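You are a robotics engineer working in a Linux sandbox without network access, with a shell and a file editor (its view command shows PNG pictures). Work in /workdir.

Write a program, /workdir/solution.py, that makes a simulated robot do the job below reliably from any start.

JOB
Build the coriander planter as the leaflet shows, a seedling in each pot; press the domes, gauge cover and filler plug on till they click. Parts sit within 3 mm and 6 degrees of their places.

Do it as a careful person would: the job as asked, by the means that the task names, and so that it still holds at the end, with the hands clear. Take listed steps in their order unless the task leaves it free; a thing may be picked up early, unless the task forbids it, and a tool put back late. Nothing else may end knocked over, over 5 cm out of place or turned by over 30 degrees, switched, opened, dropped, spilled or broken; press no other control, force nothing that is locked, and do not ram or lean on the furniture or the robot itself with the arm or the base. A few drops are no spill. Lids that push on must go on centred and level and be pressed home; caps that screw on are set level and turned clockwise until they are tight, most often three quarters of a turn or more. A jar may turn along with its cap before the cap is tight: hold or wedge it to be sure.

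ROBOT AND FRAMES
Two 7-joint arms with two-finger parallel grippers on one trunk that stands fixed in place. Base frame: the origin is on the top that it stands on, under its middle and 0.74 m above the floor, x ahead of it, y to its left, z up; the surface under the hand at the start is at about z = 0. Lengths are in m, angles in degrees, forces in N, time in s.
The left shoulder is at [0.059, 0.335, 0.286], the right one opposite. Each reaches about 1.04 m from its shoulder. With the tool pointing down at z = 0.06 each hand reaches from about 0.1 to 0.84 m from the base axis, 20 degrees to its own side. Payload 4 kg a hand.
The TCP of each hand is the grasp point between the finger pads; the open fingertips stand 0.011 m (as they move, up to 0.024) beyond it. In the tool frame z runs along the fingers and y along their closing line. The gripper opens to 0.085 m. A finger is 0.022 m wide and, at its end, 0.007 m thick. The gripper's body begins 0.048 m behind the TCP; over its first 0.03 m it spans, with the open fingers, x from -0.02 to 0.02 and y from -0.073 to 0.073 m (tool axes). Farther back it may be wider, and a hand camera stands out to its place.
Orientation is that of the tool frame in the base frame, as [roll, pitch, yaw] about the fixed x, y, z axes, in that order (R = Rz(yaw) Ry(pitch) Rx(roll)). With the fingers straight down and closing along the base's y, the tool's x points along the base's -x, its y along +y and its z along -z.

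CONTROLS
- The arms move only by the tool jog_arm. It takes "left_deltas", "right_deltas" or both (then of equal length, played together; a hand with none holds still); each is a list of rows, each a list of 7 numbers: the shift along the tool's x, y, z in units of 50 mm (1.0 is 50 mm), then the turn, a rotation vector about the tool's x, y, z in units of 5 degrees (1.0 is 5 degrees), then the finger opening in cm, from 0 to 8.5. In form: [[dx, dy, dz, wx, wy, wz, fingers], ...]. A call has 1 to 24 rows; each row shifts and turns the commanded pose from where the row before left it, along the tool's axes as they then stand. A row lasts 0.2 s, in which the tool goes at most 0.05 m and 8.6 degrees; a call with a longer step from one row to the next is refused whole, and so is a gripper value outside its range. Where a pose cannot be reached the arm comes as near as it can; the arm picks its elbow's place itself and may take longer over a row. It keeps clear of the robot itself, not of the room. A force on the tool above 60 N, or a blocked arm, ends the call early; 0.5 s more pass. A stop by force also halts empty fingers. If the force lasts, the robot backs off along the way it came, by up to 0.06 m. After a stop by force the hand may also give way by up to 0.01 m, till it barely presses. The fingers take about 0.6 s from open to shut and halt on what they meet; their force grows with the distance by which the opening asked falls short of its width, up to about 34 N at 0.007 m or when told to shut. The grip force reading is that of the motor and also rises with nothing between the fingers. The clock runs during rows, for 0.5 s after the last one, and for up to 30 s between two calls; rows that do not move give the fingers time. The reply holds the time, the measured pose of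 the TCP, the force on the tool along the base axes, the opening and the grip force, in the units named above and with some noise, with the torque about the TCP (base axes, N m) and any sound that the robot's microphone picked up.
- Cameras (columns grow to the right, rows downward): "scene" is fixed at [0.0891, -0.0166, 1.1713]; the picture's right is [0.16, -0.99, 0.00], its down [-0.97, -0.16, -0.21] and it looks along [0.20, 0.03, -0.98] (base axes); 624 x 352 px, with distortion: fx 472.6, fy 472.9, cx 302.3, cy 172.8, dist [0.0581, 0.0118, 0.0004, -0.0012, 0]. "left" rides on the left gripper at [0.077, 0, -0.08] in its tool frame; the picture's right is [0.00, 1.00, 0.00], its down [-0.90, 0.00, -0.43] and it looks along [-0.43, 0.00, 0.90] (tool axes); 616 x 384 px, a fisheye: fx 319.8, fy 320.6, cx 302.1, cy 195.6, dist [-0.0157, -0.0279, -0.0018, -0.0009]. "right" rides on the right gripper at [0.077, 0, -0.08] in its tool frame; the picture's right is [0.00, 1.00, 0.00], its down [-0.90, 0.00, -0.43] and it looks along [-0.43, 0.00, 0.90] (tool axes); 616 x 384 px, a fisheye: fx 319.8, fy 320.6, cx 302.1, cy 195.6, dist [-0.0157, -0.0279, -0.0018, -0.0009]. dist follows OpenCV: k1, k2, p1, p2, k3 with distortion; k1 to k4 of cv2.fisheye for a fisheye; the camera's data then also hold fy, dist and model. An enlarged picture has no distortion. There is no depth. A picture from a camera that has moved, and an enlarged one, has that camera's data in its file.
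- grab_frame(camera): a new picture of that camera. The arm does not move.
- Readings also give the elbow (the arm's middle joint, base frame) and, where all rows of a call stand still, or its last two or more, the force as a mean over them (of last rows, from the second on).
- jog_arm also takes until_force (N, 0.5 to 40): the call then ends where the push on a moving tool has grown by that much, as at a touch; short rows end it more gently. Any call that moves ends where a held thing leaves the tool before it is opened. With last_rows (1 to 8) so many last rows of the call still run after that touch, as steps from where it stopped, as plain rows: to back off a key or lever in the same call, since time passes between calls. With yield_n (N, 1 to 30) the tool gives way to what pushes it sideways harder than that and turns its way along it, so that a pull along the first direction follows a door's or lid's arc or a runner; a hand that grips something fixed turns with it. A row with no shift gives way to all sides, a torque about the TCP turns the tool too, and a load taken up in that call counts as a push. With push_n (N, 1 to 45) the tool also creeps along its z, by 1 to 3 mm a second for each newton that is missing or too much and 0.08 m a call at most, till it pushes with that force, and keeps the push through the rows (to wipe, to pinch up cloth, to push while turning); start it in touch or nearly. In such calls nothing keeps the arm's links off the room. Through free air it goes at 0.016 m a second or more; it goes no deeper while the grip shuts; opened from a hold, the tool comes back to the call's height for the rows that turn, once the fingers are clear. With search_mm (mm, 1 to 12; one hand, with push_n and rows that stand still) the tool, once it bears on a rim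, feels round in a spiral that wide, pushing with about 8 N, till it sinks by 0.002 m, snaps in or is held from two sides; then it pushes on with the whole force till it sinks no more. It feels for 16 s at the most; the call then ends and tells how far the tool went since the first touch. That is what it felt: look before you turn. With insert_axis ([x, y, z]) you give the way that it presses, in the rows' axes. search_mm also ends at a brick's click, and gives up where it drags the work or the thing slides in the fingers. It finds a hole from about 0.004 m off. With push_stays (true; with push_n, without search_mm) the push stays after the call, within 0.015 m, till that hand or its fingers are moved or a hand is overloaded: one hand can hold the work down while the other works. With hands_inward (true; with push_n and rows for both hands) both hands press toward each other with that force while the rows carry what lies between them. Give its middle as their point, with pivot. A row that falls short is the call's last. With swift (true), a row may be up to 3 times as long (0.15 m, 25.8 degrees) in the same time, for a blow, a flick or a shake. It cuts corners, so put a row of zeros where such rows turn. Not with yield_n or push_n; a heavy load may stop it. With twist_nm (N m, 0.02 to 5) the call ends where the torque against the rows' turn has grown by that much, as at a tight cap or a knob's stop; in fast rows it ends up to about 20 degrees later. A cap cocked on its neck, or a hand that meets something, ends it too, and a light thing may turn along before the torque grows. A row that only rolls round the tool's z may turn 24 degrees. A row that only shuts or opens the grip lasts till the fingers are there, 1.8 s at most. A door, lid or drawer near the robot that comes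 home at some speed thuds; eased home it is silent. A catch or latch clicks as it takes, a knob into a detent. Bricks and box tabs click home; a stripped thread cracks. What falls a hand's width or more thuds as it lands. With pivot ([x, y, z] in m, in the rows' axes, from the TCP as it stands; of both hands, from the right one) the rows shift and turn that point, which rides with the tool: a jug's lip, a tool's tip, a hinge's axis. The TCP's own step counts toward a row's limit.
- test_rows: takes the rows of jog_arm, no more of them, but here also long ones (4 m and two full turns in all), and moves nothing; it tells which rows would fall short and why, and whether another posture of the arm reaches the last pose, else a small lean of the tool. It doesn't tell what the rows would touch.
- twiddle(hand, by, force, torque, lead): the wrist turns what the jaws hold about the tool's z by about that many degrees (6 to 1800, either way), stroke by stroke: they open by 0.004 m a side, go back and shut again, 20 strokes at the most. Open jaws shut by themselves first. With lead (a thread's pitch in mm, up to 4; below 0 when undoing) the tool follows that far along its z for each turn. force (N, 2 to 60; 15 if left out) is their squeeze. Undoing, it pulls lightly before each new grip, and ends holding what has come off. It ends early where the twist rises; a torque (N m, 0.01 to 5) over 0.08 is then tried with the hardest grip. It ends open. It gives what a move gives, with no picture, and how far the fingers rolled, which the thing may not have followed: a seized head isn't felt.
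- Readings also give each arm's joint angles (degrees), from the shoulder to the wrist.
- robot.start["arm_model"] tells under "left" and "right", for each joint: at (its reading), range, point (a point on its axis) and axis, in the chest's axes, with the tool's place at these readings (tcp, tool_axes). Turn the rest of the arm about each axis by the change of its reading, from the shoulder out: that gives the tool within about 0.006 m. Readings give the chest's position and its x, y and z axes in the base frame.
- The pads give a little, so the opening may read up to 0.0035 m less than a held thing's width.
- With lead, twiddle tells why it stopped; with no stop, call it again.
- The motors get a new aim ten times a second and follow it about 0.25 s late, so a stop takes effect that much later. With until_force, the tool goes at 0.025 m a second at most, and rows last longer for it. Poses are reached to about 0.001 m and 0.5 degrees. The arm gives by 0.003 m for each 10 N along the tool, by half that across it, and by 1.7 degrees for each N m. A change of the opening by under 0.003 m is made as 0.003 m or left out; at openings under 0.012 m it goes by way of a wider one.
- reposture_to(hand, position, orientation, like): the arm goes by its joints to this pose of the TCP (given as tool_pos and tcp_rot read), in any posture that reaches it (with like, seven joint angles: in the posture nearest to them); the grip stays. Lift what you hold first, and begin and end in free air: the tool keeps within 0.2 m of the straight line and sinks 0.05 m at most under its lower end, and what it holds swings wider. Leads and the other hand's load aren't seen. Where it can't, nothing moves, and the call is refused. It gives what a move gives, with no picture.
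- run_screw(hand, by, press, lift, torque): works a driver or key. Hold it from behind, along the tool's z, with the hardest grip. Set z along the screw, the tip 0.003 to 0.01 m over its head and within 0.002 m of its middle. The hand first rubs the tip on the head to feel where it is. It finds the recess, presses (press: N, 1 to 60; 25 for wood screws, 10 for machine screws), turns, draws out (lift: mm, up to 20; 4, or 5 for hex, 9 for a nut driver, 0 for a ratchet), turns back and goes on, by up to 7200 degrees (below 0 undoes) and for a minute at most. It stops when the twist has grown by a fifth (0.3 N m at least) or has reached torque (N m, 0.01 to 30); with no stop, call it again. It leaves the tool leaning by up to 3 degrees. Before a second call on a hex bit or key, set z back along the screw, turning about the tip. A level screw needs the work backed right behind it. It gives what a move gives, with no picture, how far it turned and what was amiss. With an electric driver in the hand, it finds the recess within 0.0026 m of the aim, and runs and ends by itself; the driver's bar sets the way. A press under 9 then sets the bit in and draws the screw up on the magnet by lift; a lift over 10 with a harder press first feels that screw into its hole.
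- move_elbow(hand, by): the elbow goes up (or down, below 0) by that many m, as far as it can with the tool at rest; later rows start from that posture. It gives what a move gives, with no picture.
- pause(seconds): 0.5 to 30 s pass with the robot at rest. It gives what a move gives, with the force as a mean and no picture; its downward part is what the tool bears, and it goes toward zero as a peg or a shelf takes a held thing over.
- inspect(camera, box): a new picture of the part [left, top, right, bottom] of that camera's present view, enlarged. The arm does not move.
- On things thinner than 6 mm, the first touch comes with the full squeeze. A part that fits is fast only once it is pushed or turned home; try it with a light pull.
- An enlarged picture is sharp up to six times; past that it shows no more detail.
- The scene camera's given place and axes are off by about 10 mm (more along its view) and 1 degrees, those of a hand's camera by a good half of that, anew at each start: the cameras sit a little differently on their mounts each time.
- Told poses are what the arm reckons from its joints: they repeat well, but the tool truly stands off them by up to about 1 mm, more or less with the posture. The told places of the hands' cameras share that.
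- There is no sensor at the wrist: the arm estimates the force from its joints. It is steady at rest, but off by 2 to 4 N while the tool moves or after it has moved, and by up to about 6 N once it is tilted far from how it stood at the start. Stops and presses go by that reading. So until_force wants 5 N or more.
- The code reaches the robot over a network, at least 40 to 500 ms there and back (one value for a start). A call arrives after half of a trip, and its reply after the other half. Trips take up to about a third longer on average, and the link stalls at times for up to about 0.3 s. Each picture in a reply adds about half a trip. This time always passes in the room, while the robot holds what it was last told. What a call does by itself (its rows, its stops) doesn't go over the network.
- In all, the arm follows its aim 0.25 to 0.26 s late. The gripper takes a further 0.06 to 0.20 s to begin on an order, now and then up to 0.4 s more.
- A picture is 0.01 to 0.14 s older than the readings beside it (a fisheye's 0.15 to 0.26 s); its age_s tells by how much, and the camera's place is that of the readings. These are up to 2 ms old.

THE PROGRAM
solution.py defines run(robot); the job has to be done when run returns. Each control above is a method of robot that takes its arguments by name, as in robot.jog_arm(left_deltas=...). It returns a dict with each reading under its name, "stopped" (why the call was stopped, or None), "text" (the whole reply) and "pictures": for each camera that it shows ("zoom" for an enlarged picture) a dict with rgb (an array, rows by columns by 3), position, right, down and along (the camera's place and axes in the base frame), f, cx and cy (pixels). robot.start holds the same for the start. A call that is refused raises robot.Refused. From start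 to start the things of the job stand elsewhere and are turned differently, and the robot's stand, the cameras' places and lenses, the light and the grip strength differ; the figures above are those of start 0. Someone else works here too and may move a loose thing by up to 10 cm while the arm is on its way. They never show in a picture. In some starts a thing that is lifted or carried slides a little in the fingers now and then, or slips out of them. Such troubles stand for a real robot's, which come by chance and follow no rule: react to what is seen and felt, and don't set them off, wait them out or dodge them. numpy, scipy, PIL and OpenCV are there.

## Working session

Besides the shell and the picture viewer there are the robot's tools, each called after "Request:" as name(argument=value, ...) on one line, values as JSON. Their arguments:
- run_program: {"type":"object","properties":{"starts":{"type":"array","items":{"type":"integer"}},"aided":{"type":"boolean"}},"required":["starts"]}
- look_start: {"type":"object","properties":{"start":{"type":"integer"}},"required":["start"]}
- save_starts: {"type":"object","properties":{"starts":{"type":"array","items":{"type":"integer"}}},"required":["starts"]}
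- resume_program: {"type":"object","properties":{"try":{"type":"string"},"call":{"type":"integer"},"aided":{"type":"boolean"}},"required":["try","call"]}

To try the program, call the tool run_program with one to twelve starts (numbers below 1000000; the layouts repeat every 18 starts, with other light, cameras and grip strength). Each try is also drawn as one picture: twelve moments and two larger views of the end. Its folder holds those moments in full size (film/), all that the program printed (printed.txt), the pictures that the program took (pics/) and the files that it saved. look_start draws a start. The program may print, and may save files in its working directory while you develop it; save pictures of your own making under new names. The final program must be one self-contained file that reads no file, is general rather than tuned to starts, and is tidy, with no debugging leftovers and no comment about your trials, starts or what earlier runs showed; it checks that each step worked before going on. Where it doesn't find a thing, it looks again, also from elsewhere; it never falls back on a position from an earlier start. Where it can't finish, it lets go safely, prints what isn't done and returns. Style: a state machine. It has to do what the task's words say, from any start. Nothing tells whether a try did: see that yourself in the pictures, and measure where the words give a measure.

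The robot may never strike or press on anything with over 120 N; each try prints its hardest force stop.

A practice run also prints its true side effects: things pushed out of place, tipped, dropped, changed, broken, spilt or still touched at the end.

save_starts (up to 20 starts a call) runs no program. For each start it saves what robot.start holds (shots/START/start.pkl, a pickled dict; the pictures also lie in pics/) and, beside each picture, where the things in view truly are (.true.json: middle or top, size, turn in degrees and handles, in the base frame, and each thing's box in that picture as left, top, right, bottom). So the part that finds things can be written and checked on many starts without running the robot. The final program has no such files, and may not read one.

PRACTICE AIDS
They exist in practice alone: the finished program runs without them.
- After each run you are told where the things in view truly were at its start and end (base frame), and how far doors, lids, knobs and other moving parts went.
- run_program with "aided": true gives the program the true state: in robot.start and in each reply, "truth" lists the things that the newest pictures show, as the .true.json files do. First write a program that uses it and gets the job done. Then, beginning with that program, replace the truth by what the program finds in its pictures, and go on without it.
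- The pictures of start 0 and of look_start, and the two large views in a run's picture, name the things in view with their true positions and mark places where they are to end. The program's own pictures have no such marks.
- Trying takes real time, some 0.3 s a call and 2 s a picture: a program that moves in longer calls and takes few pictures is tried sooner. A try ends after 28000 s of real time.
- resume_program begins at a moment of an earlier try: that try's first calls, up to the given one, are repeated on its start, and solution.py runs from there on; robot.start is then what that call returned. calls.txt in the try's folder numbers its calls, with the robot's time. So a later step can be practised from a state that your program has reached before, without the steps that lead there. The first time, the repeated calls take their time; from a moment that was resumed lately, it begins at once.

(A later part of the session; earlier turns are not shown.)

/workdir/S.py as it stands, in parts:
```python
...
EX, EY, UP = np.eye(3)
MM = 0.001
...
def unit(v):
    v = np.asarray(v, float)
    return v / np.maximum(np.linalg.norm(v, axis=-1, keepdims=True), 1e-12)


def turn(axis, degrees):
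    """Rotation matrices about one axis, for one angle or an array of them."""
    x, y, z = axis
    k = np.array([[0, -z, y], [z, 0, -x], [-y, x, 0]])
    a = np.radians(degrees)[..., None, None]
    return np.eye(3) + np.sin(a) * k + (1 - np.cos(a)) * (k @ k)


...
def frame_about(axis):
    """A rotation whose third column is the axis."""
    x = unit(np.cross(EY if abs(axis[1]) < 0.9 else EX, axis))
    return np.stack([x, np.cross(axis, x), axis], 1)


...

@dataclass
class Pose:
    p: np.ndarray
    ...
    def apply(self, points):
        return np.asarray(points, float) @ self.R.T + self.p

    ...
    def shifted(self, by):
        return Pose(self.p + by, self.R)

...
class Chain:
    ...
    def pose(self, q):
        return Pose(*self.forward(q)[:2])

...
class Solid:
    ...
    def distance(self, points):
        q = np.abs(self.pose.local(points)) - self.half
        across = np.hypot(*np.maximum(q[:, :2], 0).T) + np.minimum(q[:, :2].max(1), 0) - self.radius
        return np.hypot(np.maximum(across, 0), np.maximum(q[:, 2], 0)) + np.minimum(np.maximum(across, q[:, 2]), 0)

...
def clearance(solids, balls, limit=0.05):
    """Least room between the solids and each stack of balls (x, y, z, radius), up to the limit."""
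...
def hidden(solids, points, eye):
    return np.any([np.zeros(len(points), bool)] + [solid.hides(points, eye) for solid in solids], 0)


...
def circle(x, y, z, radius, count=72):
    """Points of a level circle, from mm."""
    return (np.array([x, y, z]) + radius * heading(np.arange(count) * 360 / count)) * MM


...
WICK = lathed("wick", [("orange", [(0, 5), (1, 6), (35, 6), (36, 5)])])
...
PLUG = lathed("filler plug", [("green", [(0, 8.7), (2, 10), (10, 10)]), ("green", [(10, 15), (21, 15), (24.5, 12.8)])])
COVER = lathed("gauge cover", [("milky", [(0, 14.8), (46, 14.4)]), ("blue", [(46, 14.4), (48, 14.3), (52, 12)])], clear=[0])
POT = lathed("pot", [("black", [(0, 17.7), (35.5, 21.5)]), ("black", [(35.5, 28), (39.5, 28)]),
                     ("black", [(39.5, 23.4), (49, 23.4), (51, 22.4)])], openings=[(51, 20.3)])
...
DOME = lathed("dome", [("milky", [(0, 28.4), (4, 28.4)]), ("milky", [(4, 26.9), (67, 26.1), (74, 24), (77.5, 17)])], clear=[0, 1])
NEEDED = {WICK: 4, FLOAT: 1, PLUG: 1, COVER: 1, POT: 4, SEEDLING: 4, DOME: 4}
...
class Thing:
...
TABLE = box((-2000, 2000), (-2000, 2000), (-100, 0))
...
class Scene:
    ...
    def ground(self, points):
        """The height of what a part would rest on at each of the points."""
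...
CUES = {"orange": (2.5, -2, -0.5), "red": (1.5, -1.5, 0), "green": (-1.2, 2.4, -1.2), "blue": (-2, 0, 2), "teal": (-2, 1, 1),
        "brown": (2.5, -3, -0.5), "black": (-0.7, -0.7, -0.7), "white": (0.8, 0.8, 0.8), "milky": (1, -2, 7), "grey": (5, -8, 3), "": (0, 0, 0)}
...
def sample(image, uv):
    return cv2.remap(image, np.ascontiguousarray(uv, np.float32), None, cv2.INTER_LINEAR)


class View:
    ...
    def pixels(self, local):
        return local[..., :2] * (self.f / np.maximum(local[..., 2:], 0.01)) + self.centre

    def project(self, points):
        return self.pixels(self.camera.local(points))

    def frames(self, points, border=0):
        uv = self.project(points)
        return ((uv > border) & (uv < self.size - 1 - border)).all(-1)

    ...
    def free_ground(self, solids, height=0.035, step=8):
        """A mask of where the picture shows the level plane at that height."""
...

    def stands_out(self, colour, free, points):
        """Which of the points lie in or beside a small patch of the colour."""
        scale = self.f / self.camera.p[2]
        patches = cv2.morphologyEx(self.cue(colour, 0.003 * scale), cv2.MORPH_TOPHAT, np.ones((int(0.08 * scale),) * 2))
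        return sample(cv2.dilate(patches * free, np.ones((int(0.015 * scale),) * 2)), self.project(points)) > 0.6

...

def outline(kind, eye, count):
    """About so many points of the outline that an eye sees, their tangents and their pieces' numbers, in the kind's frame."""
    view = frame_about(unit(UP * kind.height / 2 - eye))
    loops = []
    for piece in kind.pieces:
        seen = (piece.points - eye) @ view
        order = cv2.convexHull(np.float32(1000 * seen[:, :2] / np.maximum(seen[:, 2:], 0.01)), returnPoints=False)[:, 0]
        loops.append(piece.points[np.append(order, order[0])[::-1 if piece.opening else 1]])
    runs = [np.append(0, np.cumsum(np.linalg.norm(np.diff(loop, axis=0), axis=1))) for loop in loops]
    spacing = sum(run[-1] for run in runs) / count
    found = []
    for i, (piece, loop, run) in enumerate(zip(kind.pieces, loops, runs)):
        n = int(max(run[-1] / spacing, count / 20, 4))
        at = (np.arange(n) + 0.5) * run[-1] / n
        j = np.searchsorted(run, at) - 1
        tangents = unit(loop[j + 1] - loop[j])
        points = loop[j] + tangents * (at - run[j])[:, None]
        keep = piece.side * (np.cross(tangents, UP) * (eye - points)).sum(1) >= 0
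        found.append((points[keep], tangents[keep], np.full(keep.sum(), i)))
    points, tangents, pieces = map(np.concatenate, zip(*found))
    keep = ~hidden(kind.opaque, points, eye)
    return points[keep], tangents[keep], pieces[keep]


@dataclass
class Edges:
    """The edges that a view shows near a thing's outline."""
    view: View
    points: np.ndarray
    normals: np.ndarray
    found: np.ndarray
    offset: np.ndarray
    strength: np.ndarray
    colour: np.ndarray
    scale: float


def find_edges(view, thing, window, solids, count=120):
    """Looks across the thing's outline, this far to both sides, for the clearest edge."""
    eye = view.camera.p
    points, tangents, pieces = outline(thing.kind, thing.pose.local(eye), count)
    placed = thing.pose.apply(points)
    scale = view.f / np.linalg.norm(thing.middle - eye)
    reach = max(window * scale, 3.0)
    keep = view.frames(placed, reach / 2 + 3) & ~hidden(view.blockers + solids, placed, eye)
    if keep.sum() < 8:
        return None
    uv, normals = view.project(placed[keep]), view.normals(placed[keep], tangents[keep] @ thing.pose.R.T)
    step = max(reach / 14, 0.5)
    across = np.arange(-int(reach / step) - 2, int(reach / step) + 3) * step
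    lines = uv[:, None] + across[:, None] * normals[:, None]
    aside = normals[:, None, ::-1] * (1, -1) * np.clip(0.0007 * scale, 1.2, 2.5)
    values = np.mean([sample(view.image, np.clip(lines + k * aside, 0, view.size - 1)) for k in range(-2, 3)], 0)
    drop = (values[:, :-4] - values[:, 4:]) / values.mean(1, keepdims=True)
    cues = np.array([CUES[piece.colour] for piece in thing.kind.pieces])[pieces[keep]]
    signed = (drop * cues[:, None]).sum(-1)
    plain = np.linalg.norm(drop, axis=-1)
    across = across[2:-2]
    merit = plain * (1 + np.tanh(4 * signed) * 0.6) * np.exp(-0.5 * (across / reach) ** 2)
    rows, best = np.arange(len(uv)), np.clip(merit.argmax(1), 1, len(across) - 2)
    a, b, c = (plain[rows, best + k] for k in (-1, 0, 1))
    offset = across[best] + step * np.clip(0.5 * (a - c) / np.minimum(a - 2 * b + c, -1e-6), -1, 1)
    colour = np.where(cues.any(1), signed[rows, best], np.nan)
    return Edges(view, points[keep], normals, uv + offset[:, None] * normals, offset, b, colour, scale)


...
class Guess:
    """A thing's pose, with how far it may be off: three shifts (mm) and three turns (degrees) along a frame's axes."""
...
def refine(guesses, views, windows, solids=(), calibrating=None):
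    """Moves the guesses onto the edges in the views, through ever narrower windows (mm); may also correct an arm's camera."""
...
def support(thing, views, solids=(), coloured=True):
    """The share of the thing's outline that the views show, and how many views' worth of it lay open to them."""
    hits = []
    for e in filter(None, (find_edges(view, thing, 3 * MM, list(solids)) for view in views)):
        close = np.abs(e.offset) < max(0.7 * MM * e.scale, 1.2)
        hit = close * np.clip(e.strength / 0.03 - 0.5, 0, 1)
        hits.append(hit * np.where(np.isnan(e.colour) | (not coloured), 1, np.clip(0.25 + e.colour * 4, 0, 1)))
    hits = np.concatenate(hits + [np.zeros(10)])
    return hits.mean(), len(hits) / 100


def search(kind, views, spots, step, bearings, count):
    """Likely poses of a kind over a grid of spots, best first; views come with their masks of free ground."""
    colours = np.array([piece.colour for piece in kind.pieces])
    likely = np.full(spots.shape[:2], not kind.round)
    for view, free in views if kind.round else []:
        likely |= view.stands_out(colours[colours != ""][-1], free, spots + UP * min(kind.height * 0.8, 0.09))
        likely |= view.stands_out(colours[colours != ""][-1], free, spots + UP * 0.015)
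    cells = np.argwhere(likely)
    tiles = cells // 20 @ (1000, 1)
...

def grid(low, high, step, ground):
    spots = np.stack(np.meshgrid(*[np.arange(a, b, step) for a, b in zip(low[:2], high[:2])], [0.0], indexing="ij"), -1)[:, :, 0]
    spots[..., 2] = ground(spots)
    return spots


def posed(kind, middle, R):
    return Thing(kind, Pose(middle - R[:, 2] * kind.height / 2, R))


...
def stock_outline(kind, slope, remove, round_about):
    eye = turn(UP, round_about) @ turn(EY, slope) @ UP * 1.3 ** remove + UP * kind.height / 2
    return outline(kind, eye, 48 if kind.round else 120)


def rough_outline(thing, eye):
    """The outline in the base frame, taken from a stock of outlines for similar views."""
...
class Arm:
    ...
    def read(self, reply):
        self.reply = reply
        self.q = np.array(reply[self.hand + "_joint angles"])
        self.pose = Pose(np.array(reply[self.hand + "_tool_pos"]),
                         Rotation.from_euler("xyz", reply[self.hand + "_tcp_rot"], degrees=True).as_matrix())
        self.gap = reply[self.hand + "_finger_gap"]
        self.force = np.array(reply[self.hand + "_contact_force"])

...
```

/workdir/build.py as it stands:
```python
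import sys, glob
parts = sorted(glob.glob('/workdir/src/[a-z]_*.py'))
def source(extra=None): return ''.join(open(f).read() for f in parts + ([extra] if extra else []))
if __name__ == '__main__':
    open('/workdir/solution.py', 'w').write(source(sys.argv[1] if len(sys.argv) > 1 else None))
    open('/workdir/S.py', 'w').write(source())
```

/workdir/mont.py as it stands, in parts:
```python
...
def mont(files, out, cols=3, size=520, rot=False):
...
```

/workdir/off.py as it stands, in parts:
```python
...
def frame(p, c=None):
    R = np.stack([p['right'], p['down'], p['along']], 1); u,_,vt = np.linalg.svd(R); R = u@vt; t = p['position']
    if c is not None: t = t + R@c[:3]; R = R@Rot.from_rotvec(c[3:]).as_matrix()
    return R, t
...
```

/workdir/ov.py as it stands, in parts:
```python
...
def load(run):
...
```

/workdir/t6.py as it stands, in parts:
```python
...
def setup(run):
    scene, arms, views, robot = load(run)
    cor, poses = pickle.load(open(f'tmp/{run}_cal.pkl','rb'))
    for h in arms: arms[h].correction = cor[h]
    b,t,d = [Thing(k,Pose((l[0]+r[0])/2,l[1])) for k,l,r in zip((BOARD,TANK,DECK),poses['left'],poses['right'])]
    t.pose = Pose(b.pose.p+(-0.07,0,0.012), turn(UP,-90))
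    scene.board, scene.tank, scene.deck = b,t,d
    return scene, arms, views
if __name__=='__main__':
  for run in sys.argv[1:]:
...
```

View /workdir/tmp/a.png

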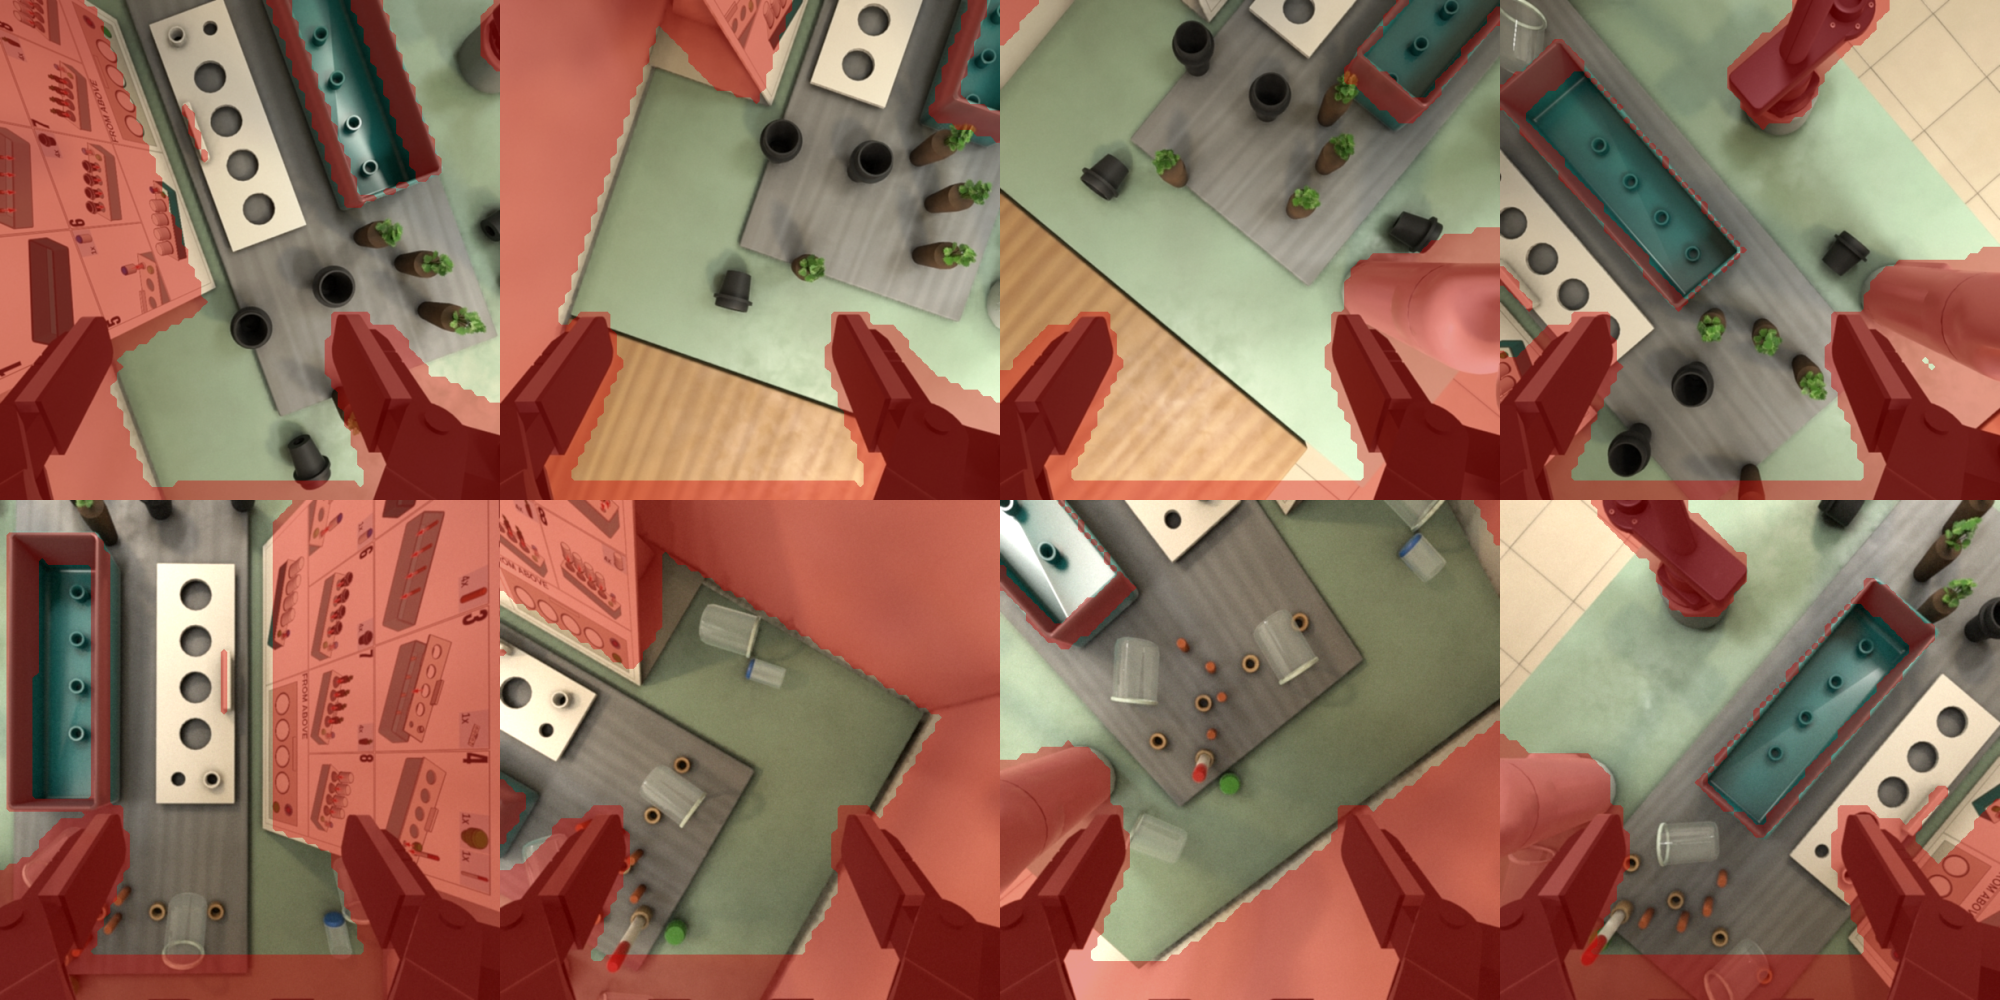

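```bash
cd /workdir && export OMP_NUM_THREADS=1 OPENBLAS_NUM_THREADS=1 && python3 - <<'EOF'
import re
p='src/e_vision.py'; s=open(p).read()
old=s[s.index('def search('):s.index('def grid(')]
new='''def search(kind, views, spots, step, groups, count):
    """For each group of bearings the likeliest poses of a kind over a grid of spots; views come with their masks of free ground."""
    bearings = sum(groups, [])
    colours = np.array([piece.colour for piece in kind.pieces])
    likely = np.full(spots.shape[:2], not kind.round)
    for view, free in views if kind.round else []:
        likely |= view.stands_out(colours[colours != ""][-1], free, [spots + UP * min(kind.height * 0.8, 0.09), spots + UP * 0.015])
    likely &= spots[..., 2] >= 0
    cells = np.argwhere(likely)
    tiles = cells // 20 @ (1000, 1)
    total, seen = np.zeros((2, len(cells), len(bearings)), np.float32)
    for view, free in views:
        camera = view.camera
        slopes = {colour: view.slopes(colour, 0.55 * step * view.f / camera.p[2], free) for colour in set(colours) - {""}}
        shown = view.frames(spots[likely], -30)
        for tile in np.unique(tiles[shown]):
            chosen = np.flatnonzero(shown & (tiles == tile))
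            places = spots[tuple(cells[chosen].T)]
            middle, local = places.mean(0), np.float32(camera.local(places))
            outlines = [rough_outline(posed(kind, middle + UP * height, R), camera.p) for R, height in bearings]
            points, tangents, pieces = map(np.concatenate, zip(*outlines))
            owners = np.repeat(np.eye(len(bearings), dtype=np.float32), [len(one[0]) for one in outlines], 0)
            for colour, image in slopes.items():
                own = colours[pieces] == colour
                if own.any():
                    normals = np.float32(view.normals(points[own], tangents[own]))
                    values = sample(image, view.pixels(local[:, None] + np.float32((points[own] - middle) @ camera.R)))
                    total[chosen] += (values[..., 0] * normals[:, 0] + values[..., 1] * normals[:, 1]) @ owners[own]
                    seen[chosen] += values[..., 2] @ owners[own]
    found = []
    scores = np.split(total / (np.maximum(seen, 40) + 10), np.cumsum([len(group) for group in groups]), 1)
    for group, score in zip(groups, scores):
        best = np.zeros(likely.shape, np.float32)
        best[likely] = score.max(1)
        peaks = np.flatnonzero(((best >= cv2.dilate(best, np.ones((7, 7)))) & (best > 0.2))[likely])
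        peaks = peaks[np.argsort(-best[likely][peaks])][:count]
        found += [posed(kind, spots[tuple(cells[i])] + UP * group[k][1], group[k][0]) for i, k in zip(peaks, score[peaks].argmax(1))]
    return found


'''
s=s.replace(old,new)
s=s.replace('''        return sample(cv2.dilate(patches * free, np.ones((int(0.015 * scale),) * 2)), self.project(points)) > 0.6''',
'''        patches = cv2.dilate(patches * free, np.ones((int(0.015 * scale),) * 2))
        return np.max([sample(patches, self.project(layer)) for layer in layers], 0) > 0.6''')
s=s.replace('''    def stands_out(self, colour, free, points):
        """Which of the points lie in or beside a small patch of the colour."""''','''    def stands_out(self, colour, free, layers):
        """Which points of a grid lie, in any of its layers, in or beside a small patch of the colour."""''')
open(p,'w').write(s)
EOF
cat > src/e_x_find.py <<'EOF'


# ---------------------------------------------------------------- finding things

SEEN = 0.4


@lru_cache(maxsize=None)
def lying(kind):
    """The angle of a lying part's axis from the vertical, and the height of its middle."""
    pitches = np.arange(65.0, 116)
    heights = -((kind.skin - UP * kind.height / 2) @ turn(EY, pitches)[:, 2].T).min(0)
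    return pitches[heights.argmin()], heights.min()


def bearings_of(kind):
    """The ways in which a part may rest: standing, and lying."""
    pitch, height = lying(kind)
    return [[(np.eye(3), kind.height / 2)] + [(turn(EY, 180), kind.height / 2)] * (kind in (POT, DOME, COVER, PLUG)),
            [(turn(UP, a) @ turn(EY, pitch), height) for a in range(0, 180 if kind is WICK else 360, 15)]]


def is_lying(thing):
    return abs(thing.pose.axis[2]) < 0.8


def resting(thing, ground):
    """The part set down on the ground under it, as a guess."""
    axis = thing.pose.axis
    level = turn(UP, np.degrees(np.arctan2(axis[1], axis[0])))
    if is_lying(thing):
        spread = (20, 20, 3, 0, 8, 30)
    else:
        thing, spread = posed(thing.kind, thing.middle, np.eye(3) if axis[2] > 0 else turn(EY, 180)), (20, 20, 0.7, 0.3, 0.3, 0)
    skin = thing.pose.apply(thing.kind.skin)
    under = ground(skin if is_lying(thing) else thing.middle[None])
    thing = Thing(thing.kind, thing.pose.shifted(-UP * (skin[:, 2] - under).min()))
    return Guess(thing, Pose(thing.middle, level), spread)


def fit_resting(thing, views, ground, solids, windows=((8, 5), (3, 2, 1.5))):
    """The part fitted to the views, and how well they bear it out."""
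    views = [view for view in views if view.frames(thing.middle, -20)]
    solids = near(solids, thing.middle, 0.15)
    for window in windows:
        thing, = refine([resting(thing, ground)], views, window, solids)
    share, amount = support(thing, views, solids)
    return share * min(1.0, 0.4 + amount), thing


def near(solids, point, distance):
    return [solid for solid in solids if solid.distance(point[None])[0] < distance]


def overlap(thing, solids):
    """Whether the part would reach well into any of the solids."""
    core = thing.middle + (thing.pose.apply(thing.kind.skin) - thing.middle) * 0.6
    return clearance(solids, np.c_[core, np.zeros(len(core))]) < 0


def find_parts(wanted, views, area, scene):
    """Loose parts that the views show in the area, beside those known; wanted tells how many of each kind at most."""
    solids, found = [solid for solid in scene.solids() if solid is not TABLE and solid.radius not in (0.0105, 0.0125)], []
    spots, masked = grid(*area, 0.005, scene.ground), [(view, view.free_ground(solids)) for view in views]
    taken = clearance(solids, np.concatenate([spots + 0.014 * UP, np.full(spots.shape[:2] + (1,), 0.005)], -1)[:, :, None]) < 0
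    spots[taken, 2] = -1
    for kind, count in wanted.items():
        for guess in search(kind, masked, spots, 0.005, bearings_of(kind), count + 2) if count else []:
            for one in variants(guess):
                found.append(fit_resting(one, views, scene.ground, solids))
    chosen = []
    for share, thing in sorted(found, key=lambda pair: -pair[0]):
        room = sum(other.kind is thing.kind for other in chosen) < wanted[thing.kind]
        thing.share = share
        if share > SEEN and room and not overlap(thing, solids):
            chosen.append(thing)
            solids = solids + thing.solids()
    return chosen, found


def variants(guess):
    """The pose, and the one that looks much like it with the ends changed."""
    flip = turn(UP, 180) if is_lying(guess) else turn(EY, 180)
    return [guess] + [posed(guess.kind, guess.middle, flip @ guess.pose.R)] * (guess.kind in (POT, DOME, COVER, PLUG))
EOF
python3 build.py && python3 - <<'EOF'
from S import *
import json,glob
for k in NEEDED: print(k.name, lying(k))
for s in range(18):
    T=[o for f in glob.glob(f'shots/{s}/pics/*.true.json') for o in json.load(open(f))['things']]
    print(s,[(o['centre'],o['tilt']) for o in T if 'float' in o['name']][:1], sorted({(o['name'][-5:],o['tilt']) for o in T if o['tilt']>0}))
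EOF
(python3 t6.py 008_start{0,1,2,3,4,5} 009_start{6,7} > tmp/a.txt 2>&1 &) ; python3 t6.py 009_start{8,9,11,12,14,15,16,17} > tmp/b.txt 2>&1; sleep 15; cat tmp/a.txt tmp/b.txt | cut -c1-100
```

```text
wick (np.float64(90.0), np.float64(0.006000000000000002))
float (np.float64(90.0), np.float64(0.007500000000000006))
filler plug (np.float64(65.0), np.float64(0.014545507894466323))
gauge cover (np.float64(91.0), np.float64(0.014746854938997704))
pot (np.float64(74.0), np.float64(0.02415895392810294))
seedling (np.float64(84.0), np.float64(0.01609152140079685))
dome (np.float64(92.0), np.float64(0.02716994197693041))
0 [([0.27, -0.37, 0.067], 0)] [(' dome', 90), (' dome', 104), ('t pot', 77)]
1 [([0.27, -0.37, 0.067], 0)] [(' dome', 90), ('dling', 84), ('t pot', 77)]
2 [([0.22, -0.42, 0.067], 0)] [(' dome', 90), (' dome', 91), ('t pot', 77)]
3 [([0.27, -0.37, 0.067], 0)] [(' dome', 77), (' dome', 90), ('dling', 84), ('t pot', 77)]
4 [([0.27, -0.47, 0.067], 0)] [(' dome', 90), ('dling', 84), ('t pot', 77)]
5 [([0.27, -0.37, 0.067], 0)] [(' dome', 90), (' dome', 91), (' wick', 90), ('dling', 84), ('t pot', 77)]
6 [([0.27, -0.47, 0.067], 0)] [(' dome', 90), ('dling', 84), ('dling', 86), ('t pot', 77)]
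7 [([0.27, -0.47, 0.067], 0)] [(' dome', 91)]
8 [([0.22, -0.47, 0.067], 0)] [(' dome', 90), (' dome', 91), ('dling', 84), ('t pot', 77)]
9 [([0.27, -0.37, 0.067], 0)] [(' dome', 90), (' dome', 91), ('t pot', 77)]
10 [([0.22, -0.47, 0.067], 0)] [(' dome', 90), (' dome', 91), ('dling', 84), ('t pot', 77)]
11 [([0.27, -0.37, 0.067], 0)] [(' dome', 91), ('dling', 84), ('t pot', 77)]
12 [([0.27, -0.37, 0.067], 0)] [(' dome', 90), ('dling', 84), ('t pot', 77)]
13 [([0.27, -0.52, 0.067], 0)] [(' dome', 90), ('dling', 84), ('t pot', 77)]
14 [([0.27, -0.37, 0.067], 0)] [(' dome', 79), (' dome', 107), (' wick', 90), ('t pot', 77)]
15 [([0.27, -0.47, 0.067], 0)] [(' dome', 90), ('dling', 84), ('t pot', 77)]
16 [([0.27, -0.37, 0.067], 0)] [(' dome', 91), ('dling', 84), ('t pot', 77)]
17 [([0.27, -0.37, 0.067], 0)] [(' dome', 90), (' wick', 90), ('dling', 84), ('t pot', 77)]
008_start0 16s 17
    wick 0.95U/1 0.93U/1 0.91U/1 0.78U/1  next 0.43 
    float 0.63U/1  next 0.23 
    filler plug 0.69U/?  next 0.25 
    gauge cover 0.62L/?  next 0.31 
    pot 0.68U/1 0.63U/2  next 0.34 MISSING
    seedling 0.95U/2 0.95U/2 0.95U/1 0.78U/2  next 0.48 
    dome 0.78L/? 0.75L/1 0.71U/? 0.67L/1  next 0.38 
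008_start1 16s 17
    wick 0.75U/5 0.72U/1 0.64U/1 0.50U/1  next 0.46 
    float   next 0.35 MISSING
    filler plug 0.69L/?  next 0.37 
    gauge cover 0.40I/?  next 0.32 
    pot 0.67U/1 0.59U/3 0.57L/1 0.55U/3  next 0.31 
    seedling 0.90U/3 0.86L/4 0.82U/1 0.78U/2  next 0.62 
    dome 0.73U/? 0.65L/? 0.55L/3  next 0.37 MISSING
008_start2 16s 18
    wick 0.96U/1 0.93U/1 0.93U/1 0.90U/1  next 0.43 
    float 0.65U/1  next 0.45 
    filler plug 0.60L/?  next 0.25 
    gauge cover 0.77L/?  next 0.42 
    pot 0.70L/4 0.63L/3 0.60U/2 0.59U/3  next 0.31 
    seedling 0.95U/1 0.89U/3 0.85U/1 0.80U/2  next 0.44 
    dome 0.80L/? 0.73L/1 0.63L/?  next 0.38 MISSING
008_start3 17s 19
    wick 0.91U/1 0.90U/1 0.89U/2 0.81U/2  next 0.41 
    float 0.68U/1  next 0.33 
    filler plug 0.73U/?  next 0.37 
    gauge cover 0.41L/?  next 0.32 
    pot 0.71L/0 0.70U/1 0.63U/1 0.59U/1  next 0.38 
    seedling 0.90L/1 0.90L/1 0.85U/0 0.71U/1  next 0.48 
    dome 0.72L/? 0.72L/2 0.70L/? 0.49L/?  next 0.45 
008_start4 16s 18
    wick 0.84U/3 0.82U/2 0.82U/2 0.59U/2  next 0.46 
    float 0.71U/1  next 0.26 
    filler plug 0.74U/?  next 0.36 
    gauge cover   next 0.32 MISSING
    pot 0.75L/1 0.65U/1 0.64U/1 0.55U/2  next 0.33 
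    seedling 0.91U/2 0.83U/2 0.82L/2 0.80U/1  next 0.40 
    dome 0.77L/? 0.67U/? 0.58U/2 0.55U/17  next 0.31 
008_start5 16s 18
    wick 0.83U/2 0.71U/1 0.69L/5 0.63U/1  next 0.42 
    float 0.58U/2  next 0.26 
    filler plug 0.65U/?  next 0.29 
    gauge cover 0.77L/?  next 0.30 
    pot 0.67L/2 0.64U/2 0.62U/2  next 0.37 MISSING
    seedling 0.90L/2 0.86U/3 0.86U/3 0.43L/?  next 0.48 
    dome 0.69L/2 0.66L/? 0.65L/3 0.60L/?  next 0.31 
009_start6 16s 18
    wick 0.94U/1 0.89U/0 0.77U/1  next 0.93 MISSING
    float 0.79U/0  next 0.27 
    filler plug 0.75U/?  next 0.37 
    gauge cover 0.45L/?  next 0.36 
    pot 0.70L/1 0.69U/1 0.67U/1 0.56U/1  next 0.36 
    seedling 0.93L/2 0.86L/1 0.86U/1 0.83L/2  next 0.42 
    dome 0.85L/? 0.76L/? 0.59L/0 0.59L/2  next 0.30 
009_start7 16s 19
    wick 0.96U/1 0.92U/1 0.87U/1 0.87U/2  next 0.49 
    float 0.79U/0  next 0.29 
    filler plug 0.73U/?  next 0.22 
    gauge cover 0.82L/?  next 0.30 
    pot 0.71U/1 0.67U/1 0.62U/1 0.60U/1  next 0.27 
    seedling 0.94U/1 0.89U/1 0.79U/1 0.76U/1  next 0.35 
    dome 0.78U/1 0.74L/? 0.73L/1 0.69L/?  next 0.35 
009_start8 17s 19
    wick 0.89U/0 0.83U/1 0.80U/1 0.71U/?  next 0.66 
    float 0.65U/1  next 0.48 
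    filler plug 0.67L/?  next 0.35 
    gauge cover 0.41L/?  next 0.38 
    pot 0.60U/1 0.60U/1 0.58L/1 0.56U/1  next 0.27 
    seedling 0.92U/2 0.92U/2 0.91U/2 0.80L/3  next 0.44 
    dome 0.80L/2 0.76L/? 0.71L/1 0.70L/?  next 0.49 
009_start9 16s 17
    wick 0.89U/1 0.87U/1 0.83U/1 0.60U/1  next 0.43 
    float 0.68U/0  next 0.31 
    filler plug 0.77U/?  next 0.56 
    gauge cover 0.81L/?  next 0.42 
    pot 0.59U/1 0.50U/1  next 0.41 MISSING
    seedling 0.94U/1 0.88U/1 0.87U/1 0.46L/?  next 0.45 
    dome 0.68L/1 0.68L/? 0.52L/? 0.48L/1  next 0.43 
009_start11 16s 18
    wick 0.93U/1 0.91U/2 0.88U/1 0.84U/0  next 0.49 
    float 0.64U/1  next 0.34 
    filler plug 0.69L/?  next 0.37 
    gauge cover 0.63L/?  next 0.33 
    pot 0.62U/1 0.59U/1 0.56U/1  next 0.30 MISSING
    seedling 0.91U/1 0.84U/1 0.81U/1 0.62L/3  next 0.43 
    dome 0.72L/1 0.71L/? 0.70L/? 0.64L/2  next 0.43 
009_start12 16s 19
    wick 0.95U/1 0.94U/1 0.85U/1 0.68U/1  next 0.43 
    float 0.66U/1  next 0.27 
    filler plug 0.73U/?  next 0.37 
    gauge cover 0.87L/?  next 0.28 
    pot 0.73L/1 0.65U/1 0.65U/1 0.64L/1  next 0.31 
    seedling 0.94U/1 0.94U/1 0.91L/1 0.70U/2  next 0.61 
    dome 0.75L/1 0.74L/? 0.73L/? 0.59L/2  next 0.34 
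009_start14 16s 16
    wick 0.95U/1 0.94U/1 0.90U/1 0.89L/1  next 0.41 
    float 0.55U/0  next 0.47 
    filler plug 0.49L/?  next 0.24 
    gauge cover   next 0.73 MISSING
    pot 0.71U/1 0.63U/1 0.58U/1  next 0.33 MISSING
    seedling 0.95U/0 0.91U/1 0.81U/1 0.75U/1  next 0.35 
    dome 0.75L/? 0.72L/? 0.59L/5  next 0.41 MISSING
009_start15 16s 19
    wick 0.93U/1 0.92U/1 0.89U/1 0.76U/1  next 0.41 
    float 0.74U/1  next 0.29 
    filler plug 0.70L/?  next 0.28 
    gauge cover 0.48L/?  next 0.36 
    pot 0.72L/1 0.67U/1 0.67U/1 0.61U/2  next 0.39 
    seedling 0.96U/1 0.93L/1 0.90U/2 0.88U/2  next 0.46 
    dome 0.78L/? 0.77U/2 0.77L/1 0.75L/?  next 0.31 
009_start16 16s 18
    wick 0.95U/1 0.94U/1 0.84U/1 0.65U/1  next 0.42 
    float 0.59U/1  next 0.31 
    filler plug 0.61U/?  next 0.29 
    gauge cover 0.63L/?  next 0.39 
    pot 0.54U/1 0.51U/1 0.49U/1  next 0.34 MISSING
    seedling 0.75L/5 0.71U/1 0.69L/0 0.68U/1  next 0.51 
    dome 0.70L/? 0.70L/? 0.63L/2 0.44L/?  next 0.40 
009_start17 17s 17
    wick 0.95U/1 0.92U/1 0.76L/1 0.75U/0  next 0.44 
    float 0.63U/0  next 0.32 
    filler plug 0.75U/?  next 0.31 
    gauge cover 0.72L/?  next 0.32 
    pot 0.68U/1 0.63U/1 0.61U/1  next 0.34 MISSING
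    seedling 0.96U/0 0.95U/0 0.95L/2 0.86U/1  next 0.47 
    dome 0.74U/? 0.72L/1 0.67L/?  next 0.36 MISSING
```

```bash
cd /workdir && export OMP_NUM_THREADS=1 OPENBLAS_NUM_THREADS=1 && cat > t9.py <<'EOF'
from t6 import *
def crop(v, th, solids, half=0.06, size=330):
    uv = v.project(th.middle); r = int(half*v.f/np.linalg.norm(th.middle-v.camera.p)); s = size/(2*r)
    im = v.rgb[:,:,::-1].astype(np.float32)
    M = np.array([[s,0,size/2-s*uv[0]],[0,s,size/2-s*uv[1]]]); im = cv2.warpAffine(im,M,(size,size),flags=cv2.INTER_CUBIC)
    im = np.clip(255*(np.clip(im,0,255)/max(np.percentile(im,99),1))**0.6,0,255).astype(np.uint8)
    P,T,_ = outline(th.kind, th.pose.local(v.camera.p), 100); P = th.pose.apply(P); P=P[~hidden(v.blockers+list(solids),P,v.camera.p)]
    for u,w in (v.project(P)-uv)*s+size/2: cv2.circle(im,(int(u*8),int(w*8)),7,(0,0,255),-1,cv2.LINE_AA,3)
    return im
if __name__=='__main__':
  run=sys.argv[1]
  scene, arms, views = setup(run)
  if len(views)>8: views = views[:4]+views[7:11]
  c = scene.board.pose.p
  chosen, found = find_parts({k:n for k,n in NEEDED.items() if k.name==sys.argv[2]}, views, ((-0.06,c[1]-0.59),(c[0]+0.37,c[1]+0.58)), scene)
  ims=[]
  for sh,th in sorted(found,key=lambda p:-p[0])[:int(sys.argv[3])]:
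    print(round(sh,2), th.middle.round(3), th.pose.axis.round(2))
    own=sorted([v for v in views if v.frames(th.middle,30) and not hidden(v.blockers,th.middle[None],v.camera.p)[0]],key=lambda v:np.linalg.norm(v.camera.p-th.middle))
    for v in own[:1]:
        ims.append(crop(v,th,scene.solids()[1:])); cv2.putText(ims[-1],f'{sh:.2f}',(5,20),0,0.7,(0,255,255),2)
  mont(ims,'tmp/a.png',6,300)
EOF
python3 t9.py 008_start0 pot 18
```

```text
0.68 [0.194 0.264 0.037] [-0. -0.  1.]
0.63 [0.478 0.293 0.037] [-0.  0.  1.]
0.36 [0.482 0.289 0.039] [-0.72  0.51  0.46]
0.34 [0.473 0.491 0.024] [ 0.93 -0.26  0.27]
0.34 [0.316 0.488 0.025] [ 0. -0. -1.]
0.33 [0.31  0.496 0.024] [ 0.87 -0.4   0.3 ]
0.32 [0.191 0.265 0.038] [-0. -0. -1.]
0.31 [0.481 0.293 0.038] [ 0.  0. -1.]
0.31 [0.471 0.493 0.026] [ 0.  0. -1.]
0.31 [0.19  0.264 0.039] [0.98 0.01 0.18]
0.28 [0.194 0.264 0.038] [-0.96 -0.05  0.28]
0.27 [0.469 0.488 0.025] [0. 0. 1.]
0.27 [0.38  0.451 0.025] [ 0. -0. -1.]
0.26 [0.312 0.495 0.025] [-0.83  0.52  0.19]
0.26 [0.48  0.292 0.039] [ 0.82 -0.57  0.12]
0.25 [0.476 0.487 0.024] [-0.95  0.25  0.21]
0.25 [0.473 0.517 0.025] [-0.13 -0.98  0.14]
0.24 [0.196 0.359 0.037] [ 0.91 -0.3   0.28]
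```

View /workdir/tmp/a.png

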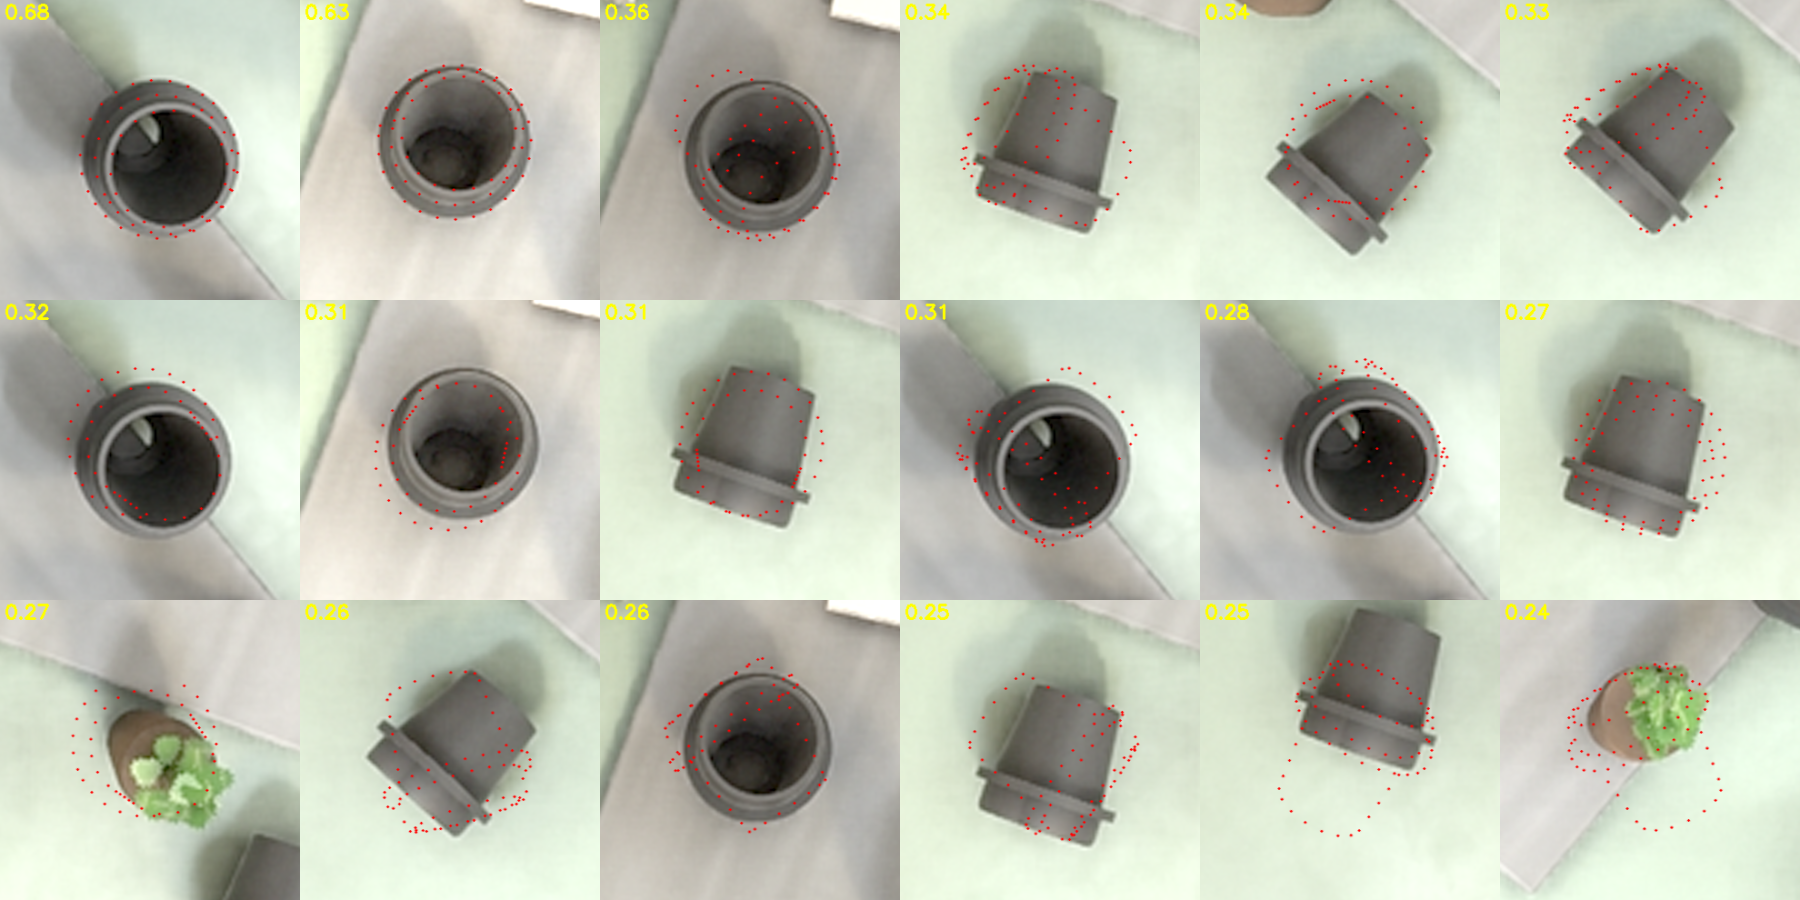

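```bash
cd /workdir && export OMP_NUM_THREADS=1 OPENBLAS_NUM_THREADS=1 && python3 - <<'EOF'
p='src/e_vision.py'; s=open(p).read()
old=s[s.index('def outline('):s.index('@dataclass\nclass Edges')]
new='''def outline(kind, eye, count):
    """About so many points of the outline that an eye sees, their tangents and their pieces' numbers, in the kind's frame.

    Points with more of the same colour beside them get the number -1."""
    view = frame_about(unit(UP * kind.height / 2 - eye))

    def flat(points):
        seen = (points - eye) @ view
        return 1000 * seen[:, :2] / np.maximum(seen[:, 2:], 0.01)

    loops = []
    for piece in kind.pieces:
        order = cv2.convexHull(np.float32(flat(piece.points)), returnPoints=False)[:, 0]
        loops.append(piece.points[np.append(order, order[0])[::-1 if piece.opening else 1]])
    runs = [np.append(0, np.cumsum(np.linalg.norm(np.diff(loop, axis=0), axis=1))) for loop in loops]
    spacing = sum(run[-1] for run in runs) / count
    found = []
    for i, (piece, loop, run) in enumerate(zip(kind.pieces, loops, runs)):
        n = int(max(run[-1] / spacing, count / 20, 4))
        at = (np.arange(n) + 0.5) * run[-1] / n
        j = np.searchsorted(run, at) - 1
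        tangents = unit(loop[j + 1] - loop[j])
        points = loop[j] + tangents * (at - run[j])[:, None]
        number = np.full(n, i)
        for other, border in zip(kind.pieces, loops):
            if kind.round and other is not piece and other.colour == piece.colour != "":
                beside, border = flat(points + unit(np.cross(tangents, points - eye)) * MM), flat(border)
                a, b = np.diff(border, axis=0), beside[:, None] - border[:-1]
                number[(a[:, 0] * b[..., 1] > a[:, 1] * b[..., 0]).all(1)] = -1
        keep = piece.side * (np.cross(tangents, UP) * (eye - points)).sum(1) >= 0
        found.append((points[keep], tangents[keep], number[keep]))
    points, tangents, pieces = map(np.concatenate, zip(*found))
    keep = ~hidden(kind.opaque, points, eye)
    return points[keep], tangents[keep], pieces[keep]


'''
s=s.replace(old,new)
s=s.replace("cues = np.array([CUES[piece.colour] for piece in thing.kind.pieces])[pieces[keep]]","cues = np.array([CUES[piece.colour] for piece in thing.kind.pieces] + [CUES[\"\"]])[pieces[keep]]")
s=s.replace("offset, b, colour, scale)","offset, b, colour, pieces[keep] < 0, scale)")
s=s.replace("    colour: np.ndarray\n    scale: float","    colour: np.ndarray\n    inner: np.ndarray\n    scale: float")
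s=s.replace('''        hits.append(hit * np.where(np.isnan(e.colour) | (not coloured), 1, np.clip(0.25 + e.colour * 4, 0, 1)))''','''        hits.append((hit * np.where(np.isnan(e.colour) | (not coloured), 1, np.clip(0.25 + e.colour * 4, 0, 1)))[~e.inner])''')
s=s.replace('colours = np.array([piece.colour for piece in kind.pieces])','colours = np.array([piece.colour for piece in kind.pieces] + [""])')
s=s.replace("return outline(kind, eye, 48 if kind.round else 120)","return outline(kind, eye, 120 if not kind.round else 48 + 16 * (len(kind.pieces) - 1))")
open(p,'w').write(s)
EOF
python3 build.py; python3 - <<'EOF'
from S import *
P,T,n = outline(POT,np.array([0.3,0,0.03]),120)
print(np.c_[P*1000,n].round(0)[::4].tolist())
EOF
python3 t9.py 008_start0 pot 6
```

```text
[[21.0, 3.0, 36.0, -1.0], [8.0, 20.0, 36.0, -1.0], [2.0, 20.0, 19.0, 0.0], [5.0, 17.0, 0.0, 0.0], [18.0, -0.0, 0.0, 0.0], [5.0, -17.0, 0.0, 0.0], [2.0, -20.0, 19.0, 0.0], [8.0, -20.0, 36.0, -1.0], [21.0, -3.0, 36.0, -1.0], [21.0, 18.0, 40.0, -1.0], [2.0, 28.0, 39.0, 1.0], [-15.0, 23.0, 36.0, 1.0], [-10.0, -26.0, 36.0, 1.0], [8.0, -27.0, 40.0, 1.0], [25.0, -13.0, 40.0, -1.0], [21.0, 8.0, 51.0, 2.0], [4.0, 22.0, 51.0, 2.0], [2.0, -23.0, 48.0, 2.0], [18.0, -13.0, 51.0, 2.0], [18.0, -8.0, 51.0, 3.0], [15.0, 13.0, 51.0, 3.0]]
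0.89 [0.31  0.493 0.024] [0.03 0.97 0.22]
0.88 [0.478 0.293 0.037] [-0.  0.  1.]
0.87 [0.194 0.264 0.037] [-0. -0.  1.]
0.84 [0.471 0.49  0.024] [-0.01  0.98  0.22]
0.43 [0.482 0.289 0.037] [-0.88  0.27  0.4 ]
0.4 [0.317 0.496 0.025] [ 0. -0. -1.]
```

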